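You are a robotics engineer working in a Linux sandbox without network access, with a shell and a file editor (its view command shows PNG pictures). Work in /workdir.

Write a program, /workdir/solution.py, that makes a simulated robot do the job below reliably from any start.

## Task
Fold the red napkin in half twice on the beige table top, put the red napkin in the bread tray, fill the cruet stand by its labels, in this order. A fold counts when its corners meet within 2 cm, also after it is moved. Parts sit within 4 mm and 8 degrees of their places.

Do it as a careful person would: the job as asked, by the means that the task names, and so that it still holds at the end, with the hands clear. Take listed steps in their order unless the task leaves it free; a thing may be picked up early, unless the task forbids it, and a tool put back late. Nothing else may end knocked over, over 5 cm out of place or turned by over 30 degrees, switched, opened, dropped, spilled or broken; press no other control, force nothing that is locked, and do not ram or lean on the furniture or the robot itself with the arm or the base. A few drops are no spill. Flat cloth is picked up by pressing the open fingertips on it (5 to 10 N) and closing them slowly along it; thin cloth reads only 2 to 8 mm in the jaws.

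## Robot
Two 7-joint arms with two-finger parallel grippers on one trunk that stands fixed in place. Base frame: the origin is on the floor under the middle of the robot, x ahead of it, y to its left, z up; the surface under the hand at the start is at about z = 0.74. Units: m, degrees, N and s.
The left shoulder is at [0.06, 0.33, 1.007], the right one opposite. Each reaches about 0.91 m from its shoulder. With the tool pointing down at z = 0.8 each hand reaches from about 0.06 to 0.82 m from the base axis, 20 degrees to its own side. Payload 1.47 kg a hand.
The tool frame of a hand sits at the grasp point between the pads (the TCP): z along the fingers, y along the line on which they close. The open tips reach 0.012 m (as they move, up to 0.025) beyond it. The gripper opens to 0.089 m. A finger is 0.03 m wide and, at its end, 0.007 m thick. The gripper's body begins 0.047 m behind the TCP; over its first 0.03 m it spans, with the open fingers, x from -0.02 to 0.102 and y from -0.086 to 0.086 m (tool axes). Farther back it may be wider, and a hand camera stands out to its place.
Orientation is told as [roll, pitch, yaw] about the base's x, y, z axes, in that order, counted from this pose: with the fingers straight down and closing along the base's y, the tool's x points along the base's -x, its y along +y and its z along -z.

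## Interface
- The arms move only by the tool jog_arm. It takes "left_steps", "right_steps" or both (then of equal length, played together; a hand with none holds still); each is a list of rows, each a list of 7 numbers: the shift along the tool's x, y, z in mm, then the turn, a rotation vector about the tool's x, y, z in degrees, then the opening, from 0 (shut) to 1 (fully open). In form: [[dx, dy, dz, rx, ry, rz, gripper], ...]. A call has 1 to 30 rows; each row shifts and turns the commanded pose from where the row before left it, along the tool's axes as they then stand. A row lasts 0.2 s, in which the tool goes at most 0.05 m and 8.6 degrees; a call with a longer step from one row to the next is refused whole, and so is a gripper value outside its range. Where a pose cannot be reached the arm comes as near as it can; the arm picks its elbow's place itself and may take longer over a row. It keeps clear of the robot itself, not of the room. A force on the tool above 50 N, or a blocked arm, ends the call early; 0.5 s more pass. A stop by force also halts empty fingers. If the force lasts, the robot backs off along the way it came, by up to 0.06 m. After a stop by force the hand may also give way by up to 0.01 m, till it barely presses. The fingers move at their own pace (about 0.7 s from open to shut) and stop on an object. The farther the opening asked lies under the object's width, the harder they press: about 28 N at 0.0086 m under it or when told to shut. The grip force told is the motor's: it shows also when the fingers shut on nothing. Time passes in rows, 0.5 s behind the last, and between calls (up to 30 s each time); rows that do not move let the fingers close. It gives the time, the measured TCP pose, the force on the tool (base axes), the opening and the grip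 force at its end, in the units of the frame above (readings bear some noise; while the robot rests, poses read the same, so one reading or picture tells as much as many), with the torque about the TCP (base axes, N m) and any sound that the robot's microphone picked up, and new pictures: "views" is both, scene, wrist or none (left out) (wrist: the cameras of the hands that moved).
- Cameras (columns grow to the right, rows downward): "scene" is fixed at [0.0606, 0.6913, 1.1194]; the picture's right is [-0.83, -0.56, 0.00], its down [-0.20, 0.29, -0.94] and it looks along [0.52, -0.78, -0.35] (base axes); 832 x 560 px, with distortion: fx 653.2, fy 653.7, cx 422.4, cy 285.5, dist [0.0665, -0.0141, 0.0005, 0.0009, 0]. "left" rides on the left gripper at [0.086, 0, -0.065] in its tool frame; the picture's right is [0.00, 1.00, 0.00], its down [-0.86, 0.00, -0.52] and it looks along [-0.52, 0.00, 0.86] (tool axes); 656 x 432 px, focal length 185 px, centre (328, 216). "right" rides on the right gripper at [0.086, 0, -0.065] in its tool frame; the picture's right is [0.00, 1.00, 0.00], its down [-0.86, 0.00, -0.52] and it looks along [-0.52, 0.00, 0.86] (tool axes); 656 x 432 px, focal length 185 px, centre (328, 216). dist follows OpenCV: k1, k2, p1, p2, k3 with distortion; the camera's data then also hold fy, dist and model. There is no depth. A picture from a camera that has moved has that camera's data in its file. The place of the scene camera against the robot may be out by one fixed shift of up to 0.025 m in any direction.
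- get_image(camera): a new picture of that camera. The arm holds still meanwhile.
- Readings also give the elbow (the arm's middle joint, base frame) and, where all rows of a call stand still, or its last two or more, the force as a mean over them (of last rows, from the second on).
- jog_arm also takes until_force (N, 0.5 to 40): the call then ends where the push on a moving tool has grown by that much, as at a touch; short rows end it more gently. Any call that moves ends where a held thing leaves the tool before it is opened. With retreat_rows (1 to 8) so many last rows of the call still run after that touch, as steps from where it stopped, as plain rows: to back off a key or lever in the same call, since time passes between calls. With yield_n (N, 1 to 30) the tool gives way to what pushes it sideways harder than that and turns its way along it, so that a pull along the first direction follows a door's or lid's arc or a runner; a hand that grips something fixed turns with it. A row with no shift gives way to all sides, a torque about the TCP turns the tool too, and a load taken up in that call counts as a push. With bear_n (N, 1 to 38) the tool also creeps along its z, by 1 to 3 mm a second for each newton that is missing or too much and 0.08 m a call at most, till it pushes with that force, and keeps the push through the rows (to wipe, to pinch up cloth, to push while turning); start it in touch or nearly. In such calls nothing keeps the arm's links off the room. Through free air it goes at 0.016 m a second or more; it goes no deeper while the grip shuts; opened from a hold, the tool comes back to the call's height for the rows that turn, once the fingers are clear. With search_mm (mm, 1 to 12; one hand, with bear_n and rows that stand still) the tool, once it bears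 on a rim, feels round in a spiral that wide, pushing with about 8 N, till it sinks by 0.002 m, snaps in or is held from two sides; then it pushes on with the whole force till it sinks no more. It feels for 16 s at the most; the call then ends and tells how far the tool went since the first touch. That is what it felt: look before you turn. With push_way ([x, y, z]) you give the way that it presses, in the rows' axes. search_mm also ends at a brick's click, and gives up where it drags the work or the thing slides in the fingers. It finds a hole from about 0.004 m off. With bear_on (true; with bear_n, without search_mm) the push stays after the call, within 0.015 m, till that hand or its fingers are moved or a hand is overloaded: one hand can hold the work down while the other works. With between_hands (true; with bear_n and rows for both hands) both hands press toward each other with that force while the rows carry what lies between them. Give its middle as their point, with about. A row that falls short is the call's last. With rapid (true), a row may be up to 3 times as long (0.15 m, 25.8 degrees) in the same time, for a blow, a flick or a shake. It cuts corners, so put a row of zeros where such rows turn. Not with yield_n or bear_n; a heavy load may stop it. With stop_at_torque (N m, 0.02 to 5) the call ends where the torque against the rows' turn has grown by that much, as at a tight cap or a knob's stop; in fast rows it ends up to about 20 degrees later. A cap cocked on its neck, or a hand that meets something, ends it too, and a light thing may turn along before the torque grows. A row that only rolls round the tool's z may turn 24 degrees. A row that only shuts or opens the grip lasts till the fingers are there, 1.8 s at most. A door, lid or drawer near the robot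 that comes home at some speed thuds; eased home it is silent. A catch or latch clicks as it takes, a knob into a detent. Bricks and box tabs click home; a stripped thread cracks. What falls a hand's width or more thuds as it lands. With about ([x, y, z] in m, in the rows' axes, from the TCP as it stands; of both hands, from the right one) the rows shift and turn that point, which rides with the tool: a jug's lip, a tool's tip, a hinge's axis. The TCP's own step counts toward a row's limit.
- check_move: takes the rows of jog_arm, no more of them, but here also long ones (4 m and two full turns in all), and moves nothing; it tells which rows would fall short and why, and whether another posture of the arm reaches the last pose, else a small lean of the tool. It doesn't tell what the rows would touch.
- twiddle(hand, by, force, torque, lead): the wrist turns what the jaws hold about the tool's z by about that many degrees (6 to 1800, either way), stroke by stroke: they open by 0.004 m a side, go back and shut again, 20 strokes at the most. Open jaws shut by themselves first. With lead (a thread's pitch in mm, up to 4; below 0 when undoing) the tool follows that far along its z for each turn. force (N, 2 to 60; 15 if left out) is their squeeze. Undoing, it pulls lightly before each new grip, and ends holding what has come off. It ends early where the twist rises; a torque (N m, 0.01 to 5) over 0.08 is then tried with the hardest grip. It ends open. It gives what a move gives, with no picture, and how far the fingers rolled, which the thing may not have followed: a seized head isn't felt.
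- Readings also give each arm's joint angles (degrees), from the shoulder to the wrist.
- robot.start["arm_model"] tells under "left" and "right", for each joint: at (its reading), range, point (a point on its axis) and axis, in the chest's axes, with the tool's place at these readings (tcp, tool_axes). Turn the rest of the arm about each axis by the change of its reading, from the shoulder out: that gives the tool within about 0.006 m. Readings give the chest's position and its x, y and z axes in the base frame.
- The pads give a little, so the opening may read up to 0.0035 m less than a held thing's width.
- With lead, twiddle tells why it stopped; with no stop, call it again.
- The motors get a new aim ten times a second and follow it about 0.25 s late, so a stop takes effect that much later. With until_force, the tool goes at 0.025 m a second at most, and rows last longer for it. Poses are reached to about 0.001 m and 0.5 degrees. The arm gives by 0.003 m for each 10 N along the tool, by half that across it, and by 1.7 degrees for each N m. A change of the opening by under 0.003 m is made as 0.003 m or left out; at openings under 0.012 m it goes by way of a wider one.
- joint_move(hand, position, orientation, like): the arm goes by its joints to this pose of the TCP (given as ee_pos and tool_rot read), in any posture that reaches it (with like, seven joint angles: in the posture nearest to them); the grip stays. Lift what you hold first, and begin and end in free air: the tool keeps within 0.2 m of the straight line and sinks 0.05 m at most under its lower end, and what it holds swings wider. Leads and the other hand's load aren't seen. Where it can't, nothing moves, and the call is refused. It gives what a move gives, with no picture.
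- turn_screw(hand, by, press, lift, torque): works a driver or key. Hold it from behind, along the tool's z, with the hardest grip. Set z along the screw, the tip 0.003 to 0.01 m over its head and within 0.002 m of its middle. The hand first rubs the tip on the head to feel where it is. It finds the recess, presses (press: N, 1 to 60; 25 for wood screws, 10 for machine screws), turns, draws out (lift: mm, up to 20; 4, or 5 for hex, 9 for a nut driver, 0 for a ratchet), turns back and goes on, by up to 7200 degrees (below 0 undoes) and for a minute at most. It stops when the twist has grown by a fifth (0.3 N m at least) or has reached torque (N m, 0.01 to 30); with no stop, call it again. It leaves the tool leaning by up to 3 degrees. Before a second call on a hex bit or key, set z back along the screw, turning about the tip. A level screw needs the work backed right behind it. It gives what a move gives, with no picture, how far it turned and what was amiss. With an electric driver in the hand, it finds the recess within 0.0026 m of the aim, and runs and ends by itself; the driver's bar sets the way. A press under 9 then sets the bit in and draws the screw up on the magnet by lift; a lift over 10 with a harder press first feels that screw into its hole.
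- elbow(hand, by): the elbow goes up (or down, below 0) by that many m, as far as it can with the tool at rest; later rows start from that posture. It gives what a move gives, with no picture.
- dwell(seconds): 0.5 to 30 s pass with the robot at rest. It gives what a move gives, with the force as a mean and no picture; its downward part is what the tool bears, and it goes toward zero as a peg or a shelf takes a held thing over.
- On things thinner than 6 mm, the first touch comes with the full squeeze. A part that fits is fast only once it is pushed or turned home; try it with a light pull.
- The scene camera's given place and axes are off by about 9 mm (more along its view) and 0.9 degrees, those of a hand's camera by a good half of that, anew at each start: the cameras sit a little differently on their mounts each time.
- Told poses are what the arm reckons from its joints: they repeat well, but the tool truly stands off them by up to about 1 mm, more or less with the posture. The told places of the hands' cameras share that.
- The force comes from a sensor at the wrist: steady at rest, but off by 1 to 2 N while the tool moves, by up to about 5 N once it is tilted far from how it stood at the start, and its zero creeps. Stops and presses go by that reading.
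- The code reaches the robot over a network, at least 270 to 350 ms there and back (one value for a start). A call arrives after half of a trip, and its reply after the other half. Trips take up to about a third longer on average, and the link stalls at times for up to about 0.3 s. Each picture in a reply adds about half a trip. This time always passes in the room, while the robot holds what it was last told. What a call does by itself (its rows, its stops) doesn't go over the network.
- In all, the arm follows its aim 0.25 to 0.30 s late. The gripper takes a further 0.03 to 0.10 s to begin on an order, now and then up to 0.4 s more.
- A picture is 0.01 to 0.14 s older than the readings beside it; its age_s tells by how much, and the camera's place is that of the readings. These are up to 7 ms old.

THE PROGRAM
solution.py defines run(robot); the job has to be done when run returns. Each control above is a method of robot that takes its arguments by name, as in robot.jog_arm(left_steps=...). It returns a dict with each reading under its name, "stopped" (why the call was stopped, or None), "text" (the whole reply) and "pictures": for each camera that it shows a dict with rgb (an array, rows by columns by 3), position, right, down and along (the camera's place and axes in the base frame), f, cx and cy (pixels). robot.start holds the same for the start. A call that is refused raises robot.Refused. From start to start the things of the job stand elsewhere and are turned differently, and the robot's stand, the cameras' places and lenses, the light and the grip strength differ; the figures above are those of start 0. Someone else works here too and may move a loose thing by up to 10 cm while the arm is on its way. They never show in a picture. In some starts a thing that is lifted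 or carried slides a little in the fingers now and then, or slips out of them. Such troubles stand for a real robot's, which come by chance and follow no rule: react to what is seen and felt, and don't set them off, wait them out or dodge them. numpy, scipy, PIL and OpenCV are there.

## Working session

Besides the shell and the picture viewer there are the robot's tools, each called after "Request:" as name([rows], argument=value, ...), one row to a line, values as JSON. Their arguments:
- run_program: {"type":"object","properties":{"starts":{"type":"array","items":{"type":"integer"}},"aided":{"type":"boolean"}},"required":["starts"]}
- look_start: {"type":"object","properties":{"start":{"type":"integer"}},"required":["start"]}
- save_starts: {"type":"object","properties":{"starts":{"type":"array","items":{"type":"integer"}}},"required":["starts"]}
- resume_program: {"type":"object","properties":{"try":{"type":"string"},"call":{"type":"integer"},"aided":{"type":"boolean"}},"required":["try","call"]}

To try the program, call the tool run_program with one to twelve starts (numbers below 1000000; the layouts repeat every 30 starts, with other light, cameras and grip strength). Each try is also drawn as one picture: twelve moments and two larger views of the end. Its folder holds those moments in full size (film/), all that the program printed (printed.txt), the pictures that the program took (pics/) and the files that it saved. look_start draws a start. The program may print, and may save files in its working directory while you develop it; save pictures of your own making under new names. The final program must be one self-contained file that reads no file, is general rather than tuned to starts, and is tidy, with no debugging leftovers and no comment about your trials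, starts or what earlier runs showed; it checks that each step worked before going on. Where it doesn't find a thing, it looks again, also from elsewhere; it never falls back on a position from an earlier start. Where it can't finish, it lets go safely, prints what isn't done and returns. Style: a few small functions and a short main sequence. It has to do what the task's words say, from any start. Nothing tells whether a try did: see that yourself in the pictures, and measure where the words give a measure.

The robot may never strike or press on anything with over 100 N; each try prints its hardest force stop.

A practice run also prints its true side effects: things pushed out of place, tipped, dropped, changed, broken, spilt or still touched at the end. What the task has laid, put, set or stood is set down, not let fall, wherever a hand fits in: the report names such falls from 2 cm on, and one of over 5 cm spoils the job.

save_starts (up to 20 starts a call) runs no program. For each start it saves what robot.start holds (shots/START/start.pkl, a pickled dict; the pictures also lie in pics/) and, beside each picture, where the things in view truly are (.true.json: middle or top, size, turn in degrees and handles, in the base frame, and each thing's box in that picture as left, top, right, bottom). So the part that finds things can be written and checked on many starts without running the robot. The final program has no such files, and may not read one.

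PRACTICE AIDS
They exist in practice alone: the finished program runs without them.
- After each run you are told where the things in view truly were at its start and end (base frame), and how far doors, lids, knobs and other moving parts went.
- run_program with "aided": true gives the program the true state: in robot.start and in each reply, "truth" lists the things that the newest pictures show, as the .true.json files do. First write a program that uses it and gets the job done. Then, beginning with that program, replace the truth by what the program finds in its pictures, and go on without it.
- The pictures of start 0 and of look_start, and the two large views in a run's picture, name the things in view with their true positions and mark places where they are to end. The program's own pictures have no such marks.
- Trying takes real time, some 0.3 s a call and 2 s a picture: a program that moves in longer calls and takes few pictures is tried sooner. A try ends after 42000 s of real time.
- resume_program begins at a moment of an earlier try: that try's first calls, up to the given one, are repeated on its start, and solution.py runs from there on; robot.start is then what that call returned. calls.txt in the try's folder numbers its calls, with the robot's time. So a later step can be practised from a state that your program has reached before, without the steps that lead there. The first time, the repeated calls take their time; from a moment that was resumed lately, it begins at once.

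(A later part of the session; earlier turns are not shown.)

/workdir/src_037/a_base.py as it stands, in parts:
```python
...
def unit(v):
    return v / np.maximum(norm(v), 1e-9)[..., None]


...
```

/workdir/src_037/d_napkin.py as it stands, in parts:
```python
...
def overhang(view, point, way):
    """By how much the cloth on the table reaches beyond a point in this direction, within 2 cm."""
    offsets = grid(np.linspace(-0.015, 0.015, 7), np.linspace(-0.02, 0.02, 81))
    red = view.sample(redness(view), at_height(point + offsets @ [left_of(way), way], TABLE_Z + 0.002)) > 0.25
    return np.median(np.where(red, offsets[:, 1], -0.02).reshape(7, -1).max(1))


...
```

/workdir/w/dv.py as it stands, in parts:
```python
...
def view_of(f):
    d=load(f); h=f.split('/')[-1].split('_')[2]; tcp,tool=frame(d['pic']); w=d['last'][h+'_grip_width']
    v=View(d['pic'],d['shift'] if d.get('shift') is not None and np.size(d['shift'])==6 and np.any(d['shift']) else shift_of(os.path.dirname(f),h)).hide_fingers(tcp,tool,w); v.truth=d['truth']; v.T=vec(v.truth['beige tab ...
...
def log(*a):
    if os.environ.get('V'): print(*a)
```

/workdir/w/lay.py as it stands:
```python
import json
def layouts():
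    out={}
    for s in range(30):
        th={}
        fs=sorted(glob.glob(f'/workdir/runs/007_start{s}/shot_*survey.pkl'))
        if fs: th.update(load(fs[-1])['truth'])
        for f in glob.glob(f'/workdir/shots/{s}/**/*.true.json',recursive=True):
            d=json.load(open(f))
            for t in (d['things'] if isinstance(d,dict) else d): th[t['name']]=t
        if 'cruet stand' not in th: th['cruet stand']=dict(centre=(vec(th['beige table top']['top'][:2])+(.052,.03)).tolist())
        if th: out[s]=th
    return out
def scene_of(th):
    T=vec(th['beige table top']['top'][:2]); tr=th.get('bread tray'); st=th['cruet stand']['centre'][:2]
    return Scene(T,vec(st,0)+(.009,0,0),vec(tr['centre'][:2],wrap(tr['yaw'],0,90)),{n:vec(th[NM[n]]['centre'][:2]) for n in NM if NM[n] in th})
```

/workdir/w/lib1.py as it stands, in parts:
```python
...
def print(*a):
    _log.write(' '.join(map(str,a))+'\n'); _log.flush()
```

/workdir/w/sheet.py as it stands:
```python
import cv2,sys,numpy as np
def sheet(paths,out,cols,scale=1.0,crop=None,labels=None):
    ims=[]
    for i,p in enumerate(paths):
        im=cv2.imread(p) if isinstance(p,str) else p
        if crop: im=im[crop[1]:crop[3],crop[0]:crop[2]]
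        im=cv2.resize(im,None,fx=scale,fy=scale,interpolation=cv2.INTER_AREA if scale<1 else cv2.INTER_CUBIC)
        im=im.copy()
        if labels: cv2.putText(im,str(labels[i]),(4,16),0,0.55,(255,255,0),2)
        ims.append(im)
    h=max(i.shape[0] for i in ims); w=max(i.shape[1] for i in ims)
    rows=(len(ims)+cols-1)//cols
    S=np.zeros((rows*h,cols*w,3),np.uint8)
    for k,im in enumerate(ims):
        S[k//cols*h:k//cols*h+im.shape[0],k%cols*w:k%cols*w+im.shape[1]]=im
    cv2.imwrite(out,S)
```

View /workdir/w/a.jpg

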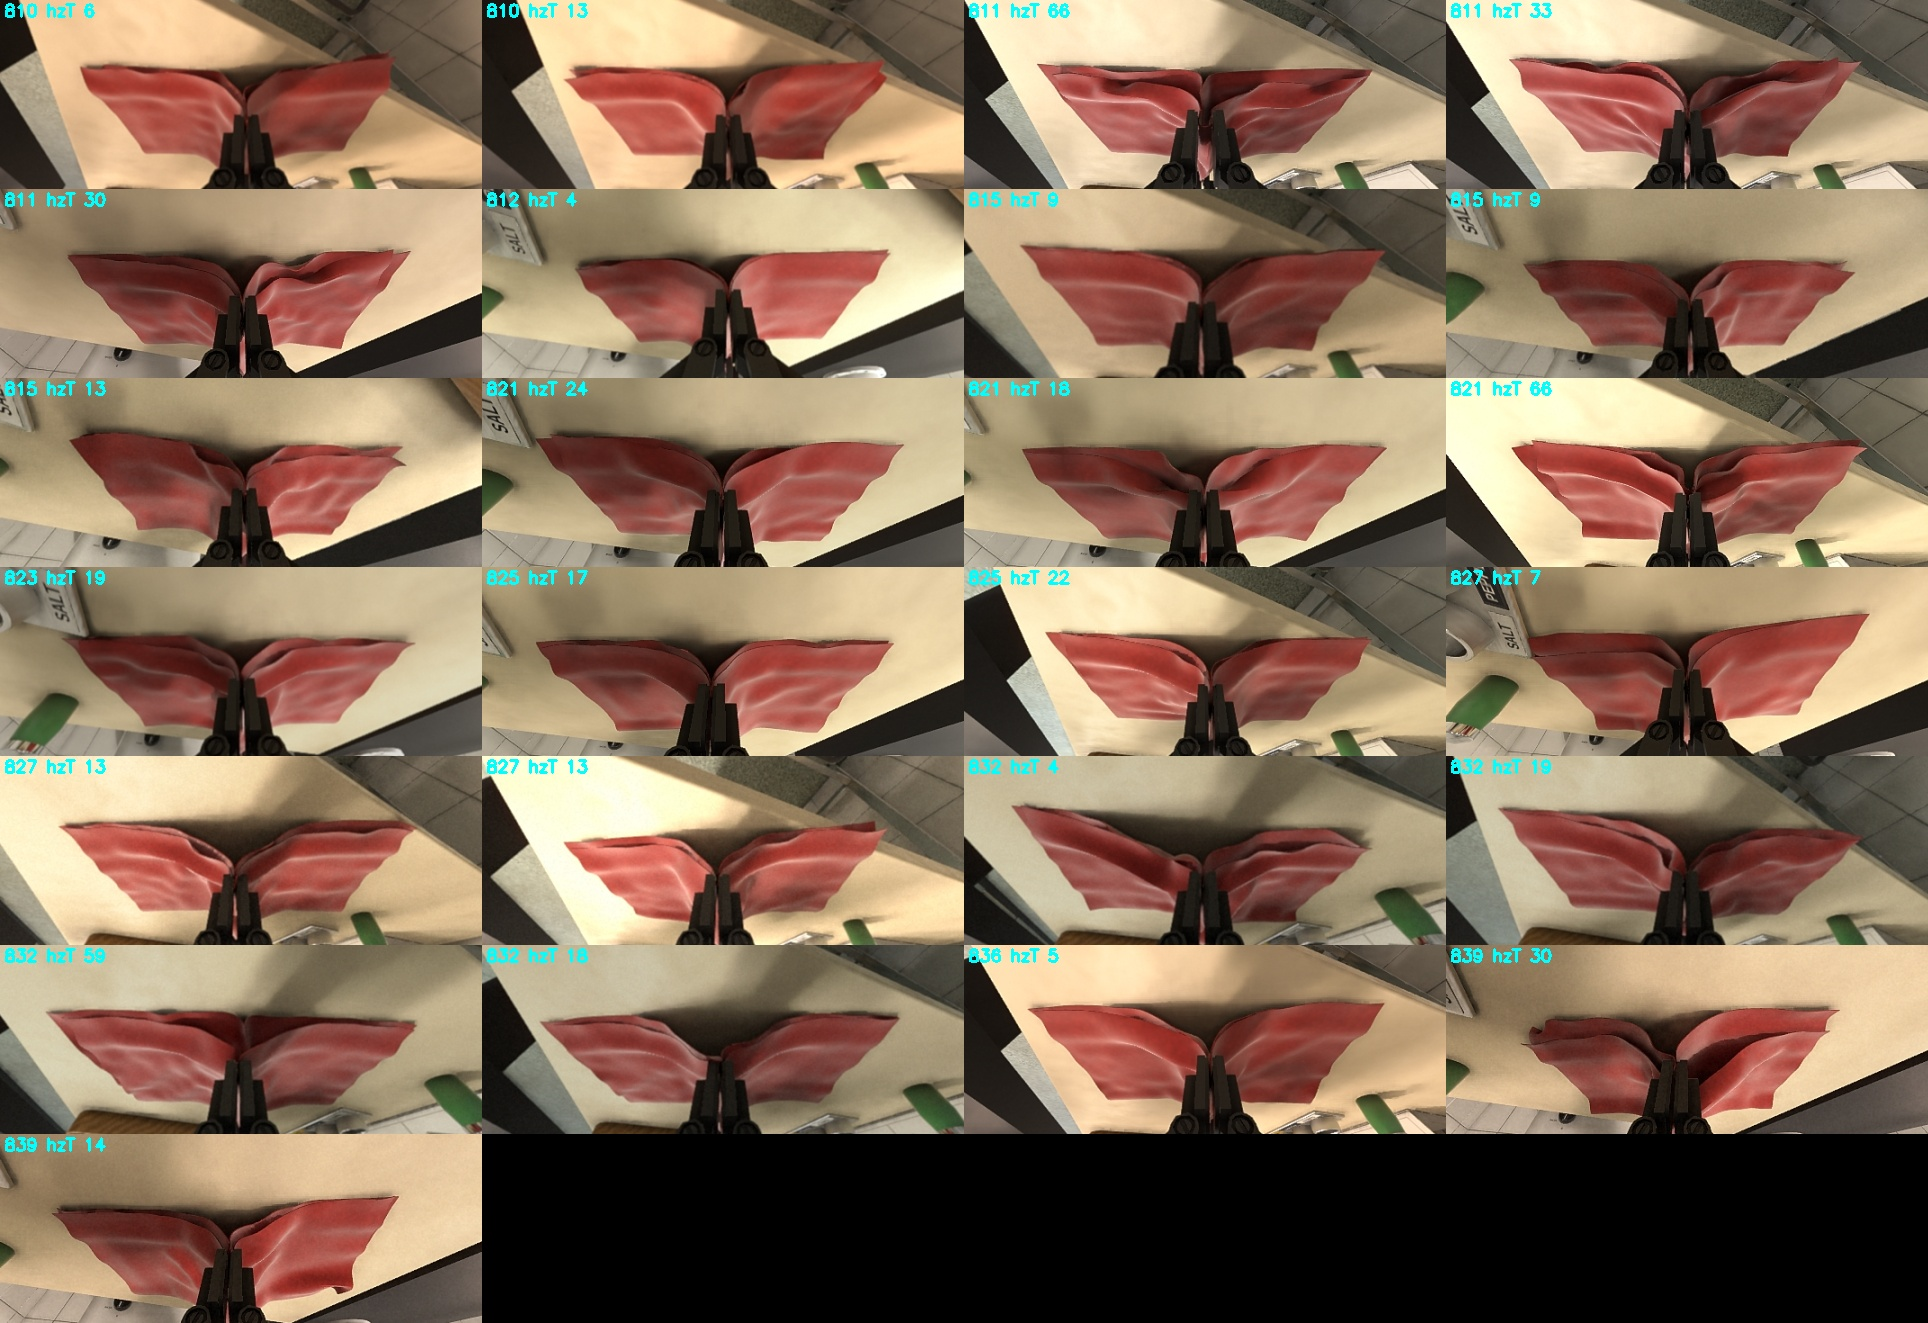

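```bash
cd /workdir && diff -rq src src_037; cat > w/a9.py <<'E'
exec(open('w/dv.py').read())
def arrs(l): return [np.array(eval(m)) for m in re.findall(r'\[\[.*?\]\]',l)]
num=lambda p:int(p.split('shot_')[1].split('_')[0]); out=[]
for d in sorted(glob.glob('runs/037_*')):
    L=open(d+'/log.txt').read().split('\n'); M=sorted(glob.glob(d+'/shot_*_mid.pkl'),key=num); k=-1
    for i,l in enumerate(L):
        if l.startswith('MID'): ml=l
        if not l.startswith('LOPS'): continue
        k+=1; ends=arrs(ml)[0]; hw=unit(ends[1]-ends[0]); v=view_of(M[k])
        h=arrs(next(m for m in L[i:] if m.startswith('ST hang')))[0]
        out.append('%s:%d/%d'%(d[-3:],1000*overhang(v,ends[1]-.01*hw,hw)-10,h[[0,3],2].sum()-h[1:3,2].sum()))
print(*out)
E
python3 w/a9.py; sed -n 1,40p w/n6.py
```

```text
810:-14/6 810:-18/13 811:-7/66 811:-23/33 811:-21/30 812:-24/4 815:-22/9 815:-29/9 815:-18/13 821:-18/24 821:-30/18 821:-19/66 823:-24/19 825:-25/17 825:-27/22 827:-18/7 827:-30/13 827:-30/13 832:-30/4 832:-30/19 832:0/59 832:-30/18 836:-30/5 839:-30/30 839:-24/14
# dry run of startup routes, parking and filling
exec(open('w/dv.py').read()); exec(open('w/lay.py').read())
import sys
L=layouts()
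def mk(th):
    sc=Scene.__new__(Scene); sc.table=vec(th['beige table top']['top'][:2]); tr=th['bread tray']
    sc.stand=vec(th['cruet stand']['centre'][:2],0)+(.009,0,0); sc.tray=vec(tr['centre'][:2],wrap(tr['yaw'],0,90)); sc.rings=dict(zip(CRUETS,range(5)))
    sc.cruets={n:vec(th[NM[n]]['centre'][:2],TABLE_Z) for n in NM}
    c,s,t=cv2.minAreaRect(np.float32(th['red napkin']['corners'])[:,:2].copy()); sc.cloth=[box(vec(c,TABLE_Z),vec(s,.12)/2,t*UP)]; return sc
class R: pass
def survey(rig): return rig.sc
def move_cruet(rig,sc,plan,spot=None):
    tg=sc.slot(plan.name) if spot is None else spot
    way=low_way(rig.arms[plan.hand],sc,plan,sc.cruets[plan.name],tg,(plan.pick_spin,plan.place_spin)); lift=way[:,2]-TABLE_Z-GRIP_HEIGHT-.008
    rig.out.append(f"{plan.name[:3]}{plan.hand[0].upper()}{plan.tilt}:{1000*plan.merit:.0f}h{100*lift.max():.0f}"+('' if spot is None else '>%d,%d'%tuple(100*(spot[:2]-sc.table)))); sc.cruets[plan.name]=tg; return True
if __name__=='__main__':
  for s in (eval(sys.argv[1]) if len(sys.argv)>1 else L):
    th=L[s]; st=load(f'shots/{s}/start.pkl'); rig=R(); rig.arms={h:Arm(st,h) for h in HANDS}; rig.sc=mk(th); rig.out=[]; t0=time.time()
    make_room(rig,rig.sc); rig.out.append('|'+str([n for n,f in rig.sc.cruets.items() if not out_of_the_way(rig.sc,n,f)]).strip('[]')); rig.sc.cloth=[]
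    try: fill_stand(rig)
    except Failed as e: rig.out.append(str(e))
    print(s,rig.sc.table,' '.join(rig.out),round(time.time()-t0))
```

```bash
cd /workdir; wc -l src/*.py; cat src/a_base.py src/b_rig.py
```

```text
  185 src/a_base.py
  212 src/b_rig.py
  174 src/c_find.py
  152 src/d_napkin.py
   79 src/dev.py
  276 src/e_cruets.py
  661 src/f_cloth.py
   67 src/g_main.py
 1806 total
"""Fold the napkin in half twice, lay it in the bread tray, then fill the cruet stand.

Lengths are in metres and angles in degrees, in the base frame. A hand's pose is
(x, y, z, spin, lean_x, lean_y): spin is the bearing of the camera side of the hand, and
lean is how far the fingers point towards +x and +y instead of straight down.
"""
import itertools
from collections import namedtuple

import cv2
import numpy as np
from scipy.ndimage import gaussian_filter1d, map_coordinates, maximum_filter1d, minimum_filter1d
from scipy.optimize import least_squares, linear_sum_assignment
from scipy.spatial.transform import Rotation

HANDS = ("left", "right")
TABLE_Z = 0.74
OPEN, FINGERTIP = 0.0887, 0.024
UP, DOWN = np.array([0.0, 0.0, 1.0]), np.diag([-1.0, 1.0, -1.0])


class Failed(Exception):
    """A step could not be finished."""


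# ---------------------------------------------------------------- geometry

def vec(*parts):
    return np.hstack(parts).astype(float)


def norm(v):
    return np.linalg.norm(v, axis=-1)


def unit(v):
    return v / np.maximum(norm(v), 1e-9)[..., None]


def heading(angle):
    return np.stack([np.cos(np.radians(angle)), np.sin(np.radians(angle))], -1)


def bearing(v):
    return np.degrees(np.arctan2(v[..., 1], v[..., 0]))


def left_of(v):
    return np.stack([-v[..., 1], v[..., 0]], -1)


def wrap(angle, middle=0, period=360):
    return (angle - middle + period / 2) % period + middle - period / 2


def grid(*ranges):
    return np.stack(np.meshgrid(*ranges, indexing="ij"), -1).reshape(-1, len(ranges))


def at_height(places, z):
    return np.concatenate([places[..., :2], np.full(places.shape[:-1] + (1,), z)], -1)


def turned(rotvec):
    return Rotation.from_rotvec(np.reshape(rotvec, (-1, 3)), degrees=True).as_matrix().reshape(np.shape(rotvec) + (3,))


def tool_axes(pose):
    """The tool's x, y and z as columns, for one pose or many."""
    spin, lean_x, lean_y = np.moveaxis(pose[..., 3:6], -1, 0)
    return (turned(np.stack([lean_y, -lean_x, 0 * spin], -1))
            @ turned(np.stack([0 * spin, 0 * spin, spin + 180], -1)) @ DOWN)


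def box(centre, half, rotvec=(0, 0, 0), rounding=0.0):
    return vec(centre), vec(half), turned(rotvec), rounding


def distance_to(points, boxes):
    """Signed distance from each point to the nearest box."""
    nearest = np.full(points.shape[:-1], 1.0)
    for centre, half, axes, rounding in boxes:
        out = np.abs((points - centre) @ axes) - half
        nearest = np.minimum(nearest, norm(np.maximum(out, 0)) + np.minimum(out.max(-1), 0) - rounding)
    return nearest


def room_for(centres, radii, boxes):
    """Least distance from a set of balls to the boxes."""
    return (distance_to(centres, boxes) - radii).min(-1)


# ---------------------------------------------------------------- kinematics

FOLDED = vec(30, -45, 0, 90, 0, 135, 90)


class Arm:
    """Kinematics and bulk of one arm; every method works on many postures at once."""

    def __init__(self, start, hand):
        model, chest = start["arm_model"][hand], vec(start["chest position"])
        self.sign = 1 if hand == "left" else -1
        self.points, self.axes = np.array(model["point"]) + chest, unit(np.array(model["axis"]))
        self.tcp, self.tool = model["tcp"] + chest, np.array(model["tool_axes"]).T
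        self.zero, self.limits = vec(model["at"]), np.array(model["range"]) + [6, -6]
        self.shoulder = self.points[0]

    def forward(self, joints):
        """TCP, tool axes, and the point and axis of each joint."""
        rot, shift = np.tile(np.eye(3), (len(joints), 1, 1)), np.zeros((len(joints), 3))
        points, axes = [], []
        for point, axis, angle in zip(self.points, self.axes, (joints - self.zero).T):
            points.append(rot @ point + shift)
            axes.append(rot @ axis)
            rot = rot @ turned(np.outer(angle, axis))
            shift = points[-1] - rot @ point
        return rot @ self.tcp + shift, rot @ self.tool, np.stack(points, 1), np.stack(axes, 1)

    def inverse(self, poses, swing):
        """Joint angles with the third one held at swing, and whether they reach the poses."""
        outward, goal = bearing(poses[:, :2] - self.shoulder[:2]), tool_axes(poses)
        joints = np.tile(vec(0, 15, 0, 95, 0, 60, 0), (len(poses), 1))
        joints[:, 2] = swing
        joints[:, 0] = -self.sign * outward - 0.7 * joints[:, 2]
        joints[:, 6] = self.sign * (poses[:, 3] - outward)
        for _ in range(25):
            tcp, tool, points, axes = self.forward(joints)
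            error = np.c_[poses[:, :3] - tcp, 0.3 * Rotation.from_matrix(goal @ tool.mT).as_rotvec()]
            slopes = np.concatenate([np.cross(axes, tcp[:, None] - points), 0.3 * axes], 2)
            slopes[:, 2] = 0
            step = np.degrees(slopes @ np.linalg.solve(slopes.mT @ slopes + 2e-4 * np.eye(6), error[..., None]))[..., 0]
            joints = np.clip(joints + step / np.maximum(1, norm(step) / 30)[:, None], *self.limits.T)
        return joints, (norm(error) < 0.001) & (joints[:, 3] > 30) & (joints[:, 5] > 8)

    def in_reach(self, pose):
        """The pose with the least further lean about the fingertips that the arm needs; low down, both tips stay level."""
        angles, radial = vec(0, 8, -8, 15, -15, 22, -22, 30, -30, 38, -38, 45, -45), unit(pose[:2] - self.shoulder[:2])
        leans = np.concatenate([np.outer(angles[:7 if pose[2] < 0.79 else 0], heading(pose[3])), np.outer(angles, radial)])
        poses = pose + np.c_[np.zeros((len(leans), 4)), leans]
        tools = tool_axes(poses)
        poses[:, :3] += 0.015 * np.abs(tools[:, 2:, 0]) * UP - FINGERTIP * (tools[..., 2] + UP)
        return poses[self.inverse(poses, 0)[1].argmax()]

    def balls(self, joints, opening=OPEN):
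        """Centres and radii of balls that cover the arm, with a margin, and its hand."""
        tcp, tool, points, axes = self.forward(joints)
        elbow, wrist = points[:, 3], points[:, 5]
        knee = wrist - axes[:, 4] * ((wrist - elbow) * axes[:, 4]).sum(1, keepdims=True)
        spine = np.stack([elbow, knee, 0.7 * knee + 0.3 * wrist, 0.4 * knee + 0.6 * wrist, wrist], 1)
        links = np.concatenate([spine, spine - 0.08 * axes[:, [3, 3, 3, 5, 5]], points[:, 6:]], 1)
        hand, radii = hand_balls(tcp, tool, opening)
        return np.concatenate([links, hand], 1), np.r_[np.full(links.shape[1], 0.066), radii]

    def clearance(self, joints, opening, boxes):
        return room_for(*self.balls(joints, opening), boxes)

    def route(self, start, goal, boxes):
        """Postures that lead to goal: straight there, or by way of others where that gives more room."""
        stops = np.array([start, goal, np.r_[goal[:6], start[6]], np.r_[start[:6], goal[6]]]
                         + [vec(base, *FOLDED[1:]) for base in (start[0], FOLDED[0])]
                         + [vec(40, -15, 0, 120, 0, 75, roll) for roll in (start[6], goal[6])])
        legs = np.linspace(stops[:, None] + 0 * stops, stops + 0 * stops[:, None], 12)
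        lack = np.maximum(0.02 - self.clearance(legs.reshape(-1, 7), OPEN, boxes), 0).reshape(legs.shape[:3])
        cost = 1 + np.abs(legs[-1] - legs[0]).max(-1) / 90 + 10 * lack.sum(0) + 300 * np.maximum(np.diff(lack, axis=0), 0).sum(0)
        ways = [(0, *between, 1) for count in range(3) for between in itertools.permutations(range(2, len(stops)), count)]
        return stops[list(min(ways, key=lambda way: cost[way[:-1], way[1:]].sum())[1:])]


def hand_balls(tcp, tool, opening):
    """Centres and radii of balls that cover a hand with its camera."""
    finger = [(x, side * (opening / 2 + y), z, r) for x in (-0.011, 0.011) for side in (-1, 1)
              for y, z, r in ((0.004, 0.02, 0.005), (0.004, 0.005, 0.005), (0.018, -0.018, 0.011),
                              (0.025, -0.035, 0.012), (0.03, -0.052, 0.012))]
    body = [(0, y, z, 0.04) for y in (-0.022, 0.022) for z in (-0.105, -0.14)]
    balls = np.array(finger + body + [(0.086, 0, -0.07, 0.03), (0.06, 0, -0.11, 0.02)])
    return tcp[..., None, :] + balls[:, :3] @ tool.mT, balls[:, 3]


def furniture(table):
    """Keep-out zones round the table's middle: the cabinet, its handle, the mixer and the leaflet."""
    middle = vec(table, TABLE_Z)
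    return [box(middle + (0.25, -0.895, 0), (0.5, 0.5, 2)), box(middle + (-0.28, -0.92, 0), (0.04, 0.5, 0.52)),
            box(middle + (-0.1, 0.75, 0), (0.25, 0.3, 0.2)),
            box(middle + (0.235, 0.035, 0.124), (0.17, 0.285, 0.01), (0, -54, 0))]


# ---------------------------------------------------------------- cameras

class View:
    """One picture of a hand's camera, put right by how the camera sits on its mount (mm and degrees, picture axes)."""

    def __init__(self, picture, mount=np.zeros(6)):
        axes = np.c_[picture["right"], picture["down"], picture["along"]]
        self.position, self.axes = picture["position"] + axes @ mount[:3] / 1000, axes @ turned(mount[3:])
        self.focal, self.middle = picture["f"], vec(picture["cx"], picture["cy"]) - 0.5
        self.rgb = picture["rgb"].astype(np.float32)
        self.clear = np.ones(self.rgb.shape[:2], np.float32)
        self.tones = cv2.GaussianBlur(np.log(self.rgb + 20), (0, 0), 0.6)
        self.warmth = self.tones[..., 0] - self.tones[..., 2]
        down, right = np.gradient(self.tones, axis=(0, 1))
        self.slopes = np.stack([(right * right).sum(2), (right * down).sum(2), (down * down).sum(2)], -1)

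    def hide_fingers(self, tcp, tool, width):
        """Mark the pixels that the fingers, and anything between them, may cover."""
        tip, half = 0.012 if width > 0.085 else 0.026, width / 2
        finger = np.array([(0.017, 0, 0), (0.017, 0.011, 0), (0.017, 0.014, -0.025), (0.02, 0.04, -0.036),
                           (0.02, 0.05, -0.055), (-0.017, 0, -0.055), (-0.017, -0.001, 0)]) + (0, half, tip)
        shapes = [self.project(tcp + finger * (1, side, 1) @ tool.T).astype(np.int32) for side in (-1, 1)]
        for shape in shapes if width > 0.045 else [np.concatenate(shapes)]:
            cv2.fillConvexPoly(self.clear, cv2.convexHull(shape), 0)
        self.clear[shapes[0][4, 1]:] = 0
        return self

    def balance(self, table):
        """Measure colours against the table top's, as (brightness, red less green, green less blue)."""
        points = at_height(table + grid(np.arange(-0.35, 0.12, 0.01), np.arange(-0.35, 0.35, 0.01)), TABLE_Z)
        colours = self.tones @ np.float32([[1 / 3, 1, 0], [1 / 3, -1, 1], [1 / 3, 0, -1]])
        self.colours = colours - np.median(self.sample(colours, points)[self.sees(points)], 0)
        return self

    def project(self, points):
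        rays = (points - self.position) @ self.axes
        return self.middle + self.focal * rays[..., :2] / np.maximum(rays[..., 2:], 1e-3)

    def sample(self, image, points):
        """An image derived from the picture, read at these points; 0 outside it."""
        pixels = self.project(points).astype(np.float32).reshape(-1, 1, 2)
        parts = [cv2.remap(image, pixels[i:i + 30000], None, cv2.INTER_LINEAR) for i in range(0, len(pixels), 30000)]
        return np.concatenate(parts).reshape(points.shape[:-1] + image.shape[2:])

    def sees(self, points):
        return self.sample(self.clear, points) > 0.99


# Stretches of an open finger's outline as its camera sees it (tool axes, mm).
FINGER_OUTLINE = np.array([[(15, 50.2, 10.1), (15, 48, 10.1)], [(10, 44.5, 10), (-10, 44.5, 10)],
                           [(-15, 44.9, 7), (-15, 44.9, -16)], [(15, 53.1, -18), (15, 52.7, -6)],
                           [(15, 52.1, 2), (15, 52, 9)]]) / 1000


def calibrate(pictures, tcp, tool):
    """How the camera sits on its mount, from where its open fingers show in the pictures."""
    view = View(pictures[-1])
    bright = np.max([p["rgb"].mean(2) for p in pictures], 0)
    lines = tcp + np.stack([FINGER_OUTLINE, FINGER_OUTLINE[:, ::-1] * (1, -1, 1)]).reshape(-1, 2, 3) @ tool.T
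    points = (np.linspace(lines[:, 0], lines[:, 1], 5, axis=1).reshape(-1, 3) - view.position) @ view.axes
    outward = left_of(unit(view.project(lines[:, 1]) - view.project(lines[:, 0]))).repeat(5, 0)

    def pixels(mount):
        rays = (points - mount[..., None, :3] / 1000) @ turned(mount[..., 3:])
        return view.middle + view.focal * rays[..., :2] / rays[..., 2:]

    def shade(where):
        return np.log(map_coordinates(bright, [where[..., 1], where[..., 0]], order=1) + 10)

    mounts, steps = grid(*[np.arange(-21, 22, 1.5)] * 3, *[[0]] * 3), np.linspace(-3.5, 3.5, 29)
    mount = mounts[(shade(pixels(mounts) + 1.5 * outward) - shade(pixels(mounts) - 1.5 * outward)).sum(1).argmax()]
    for _ in range(5):
        rise = np.maximum(np.diff(shade(pixels(mount)[:, None] + steps[:, None] * outward[:, None])), 0) ** 2 + 1e-9
        edge = pixels(mount) + outward * (rise @ (steps[1:] + steps[:-1]) / 2 / rise.sum(1))[:, None]
        mount = least_squares(lambda guess: np.r_[((pixels(guess) - edge) * outward).sum(1), (4, 2, 1.5) * guess[3:]],
                              mount, loss="soft_l1", f_scale=0.5).x
    return mount


# ---------------------------------------------------------------- motion

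class Rig:
    """The robot, its latest readings, and what is known about its cameras and the table's place."""

    def __init__(self, robot):
        self.robot, self.reading = robot, robot.start
        self.arms = {hand: Arm(robot.start, hand) for hand in HANDS}
        self.opening = dict.fromkeys(HANDS, OPEN)
        self.mounts, self.table = dict.fromkeys(HANDS, np.zeros(6)), None

    def call(self, control, **arguments):
        self.reading = getattr(self.robot, control)(**arguments)
        return self.reading["stopped"]

    def joints(self, hand):
        return vec(self.reading[hand + "_joint angles"])

    def width(self, hand):
        return self.reading[hand + "_grip_width"]

    def tool(self, hand):
        return Rotation.from_euler("xyz", self.reading[hand + "_tool_rot"], degrees=True).as_matrix() @ DOWN

    def pose(self, hand):
        tcp, tool = vec(self.reading[hand + "_ee_pos"]), self.tool(hand)
        lean = np.degrees(np.arccos(min(1, -tool[2, 2]))) * unit(tool[:2, 2])
        spin = bearing(turned([-lean[1], lean[0], 0]) @ tool[:, 0])
        arm = self.arms[hand]
        return vec(tcp, wrap(spin, bearing(tcp - arm.shoulder) + arm.sign * self.joints(hand)[6]), lean)

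    def picture(self, hand):
        return self.robot.get_image(camera=hand)["pictures"][hand]

    def look(self, hand):
        view = View(self.picture(hand), self.mounts[hand])
        return view.hide_fingers(self.pose(hand)[:3], self.tool(hand), self.width(hand))

    def move(self, ways, step=0.04, **options):
        """Take each hand along straight lines through its waypoints; returns why it stopped early, if it did.

        A waypoint may give: to (the pose or its first part), by (a shift), z, spin, lean, opening, rows.
        """
        ways = {hand: way if isinstance(way, list) else [way] for hand, way in ways.items()}
        paths = {hand: [vec(self.pose(hand), self.opening[hand])] for hand in ways}
        for points in itertools.zip_longest(*ways.values(), fillvalue={}):
            goals = [waypoint(path[-1], point) for path, point in zip(paths.values(), points)]
            spans = [goal - path[-1] for path, goal in zip(paths.values(), goals)]
            count = max([p.get("rows", 1) for p in points] + [norm(s[:3]) / step for s in spans]
                        + [(abs(s[3]) + norm(s[4:6])) / 8 for s in spans])
            for path, goal in zip(paths.values(), goals):
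                path.extend(np.linspace(path[-1], goal, int(np.ceil(count)) + 1)[1:])
        rows = {hand: as_rows(np.array(path)) for hand, path in paths.items()}
        for first in range(0, len(next(iter(rows.values()))), 30):
            part = {hand: rows[hand][first:first + 30] for hand in rows}
            stopped = self.call("jog_arm", **{hand + "_steps": part[hand] for hand in part}, **options)
            self.opening.update({hand: part[hand][-1][6] * OPEN for hand in part})
            if stopped:
                return stopped
            slack = 0.03 if "bear_n" in options else 0.012
            if any(norm(self.pose(hand)[:3] - paths[hand][first + len(part[hand])][:3]) > slack for hand in part):
                log('SHORT', [(h, self.pose(h), paths[h][-1]) for h in part])
                return "fell short"
        return None

    def swing(self, hand, joints, halvings=2):
        """Go straight to a posture by the joints, in shorter legs if the robot refuses."""
        tcp, tool = self.arms[hand].forward(joints[None])[:2]
        angles = Rotation.from_matrix(tool[0] @ DOWN).as_euler("xyz", degrees=True)
        try:
            return self.call("joint_move", hand=hand, position=tcp[0].tolist(), orientation=angles.tolist(),
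                             like=joints.tolist())
        except self.robot.Refused:
            if not halvings:
                return "refused"
        return self.swing(hand, (self.joints(hand) + joints) / 2, halvings - 1) or self.swing(hand, joints, halvings - 1)

    def go_to(self, hand, joints):
        """Bring a raised hand to a posture, round the furniture and the other arm."""
        other = other_hand(hand)
        centres, radii = self.arms[other].balls(self.joints(other)[None])
        boxes = [box(centre, (0, 0, 0), rounding=radius) for centre, radius in zip(centres[0], radii) if radius > 0.025]
        if self.table is not None:
            boxes += furniture(self.table) + [box(vec(self.table, TABLE_Z), (0.38, 0.36, 0.1))]
        for _ in range(3):
            if np.abs(joints - self.joints(hand)).max() < 3:
                return
            if not any(self.swing(hand, stop) for stop in self.arms[hand].route(self.joints(hand), joints, boxes)):
                return
            self.move({hand: dict(by=(0, 0.03 * np.sign(0.05 - self.pose(hand)[1]), 0.03))})
        raise Failed(f"the {hand} arm finds no way")

    def travel(self, hand, pose):
        """Go to a pose through free air, with the elbow as square as the furniture allows."""
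        arm, swings = self.arms[hand], vec(0, -20, -40)
        joints, reached = arm.inverse(np.tile(arm.in_reach(pose), (3, 1)), swings)
        room = np.minimum(arm.clearance(joints, OPEN, [] if self.table is None else furniture(self.table)), 0.03)
        self.go_to(hand, joints[np.where(reached, room + 1e-4 * swings, -1).argmax()])

    def travel_both(self, poses):
        """Move both hands, first the one whose goal is farther from the other hand."""
        for hand in sorted(HANDS, key=lambda hand: -norm(poses[hand][:3] - self.pose(other_hand(hand))[:3])):
            self.travel(hand, poses[hand])

    def rest(self, hand):
        """Bring a raised hand to its resting place, out of the other one's way."""
        if hand == "left":
            self.travel(hand, vec(0.28, 0.42, 1.1, 20, 0, 0))
        else:
            self.go_to(hand, FOLDED)


def other_hand(hand):
    return HANDS[hand == "left"]


def waypoint(state, point):
    """The pose and opening that a waypoint asks for, starting from state."""
    state = state.copy()
    for key, first in (("to", 0), ("z", 2), ("spin", 3), ("lean", 4), ("opening", 6)):
        if key in point:
            state[first:first + np.size(point[key])] = point[key]
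    state[:3] += point.get("by", 0)
    return state


def as_rows(path):
    tools = tool_axes(path)
    shifts = (np.diff(path[:, :3], axis=0)[:, None] @ tools[:-1])[:, 0]
    turns = Rotation.from_matrix(tools[:-1].mT @ tools[1:]).as_rotvec(degrees=True)
    return np.c_[1000 * shifts, turns, np.clip(path[1:, 6] / OPEN, 0, 1)].tolist()
```

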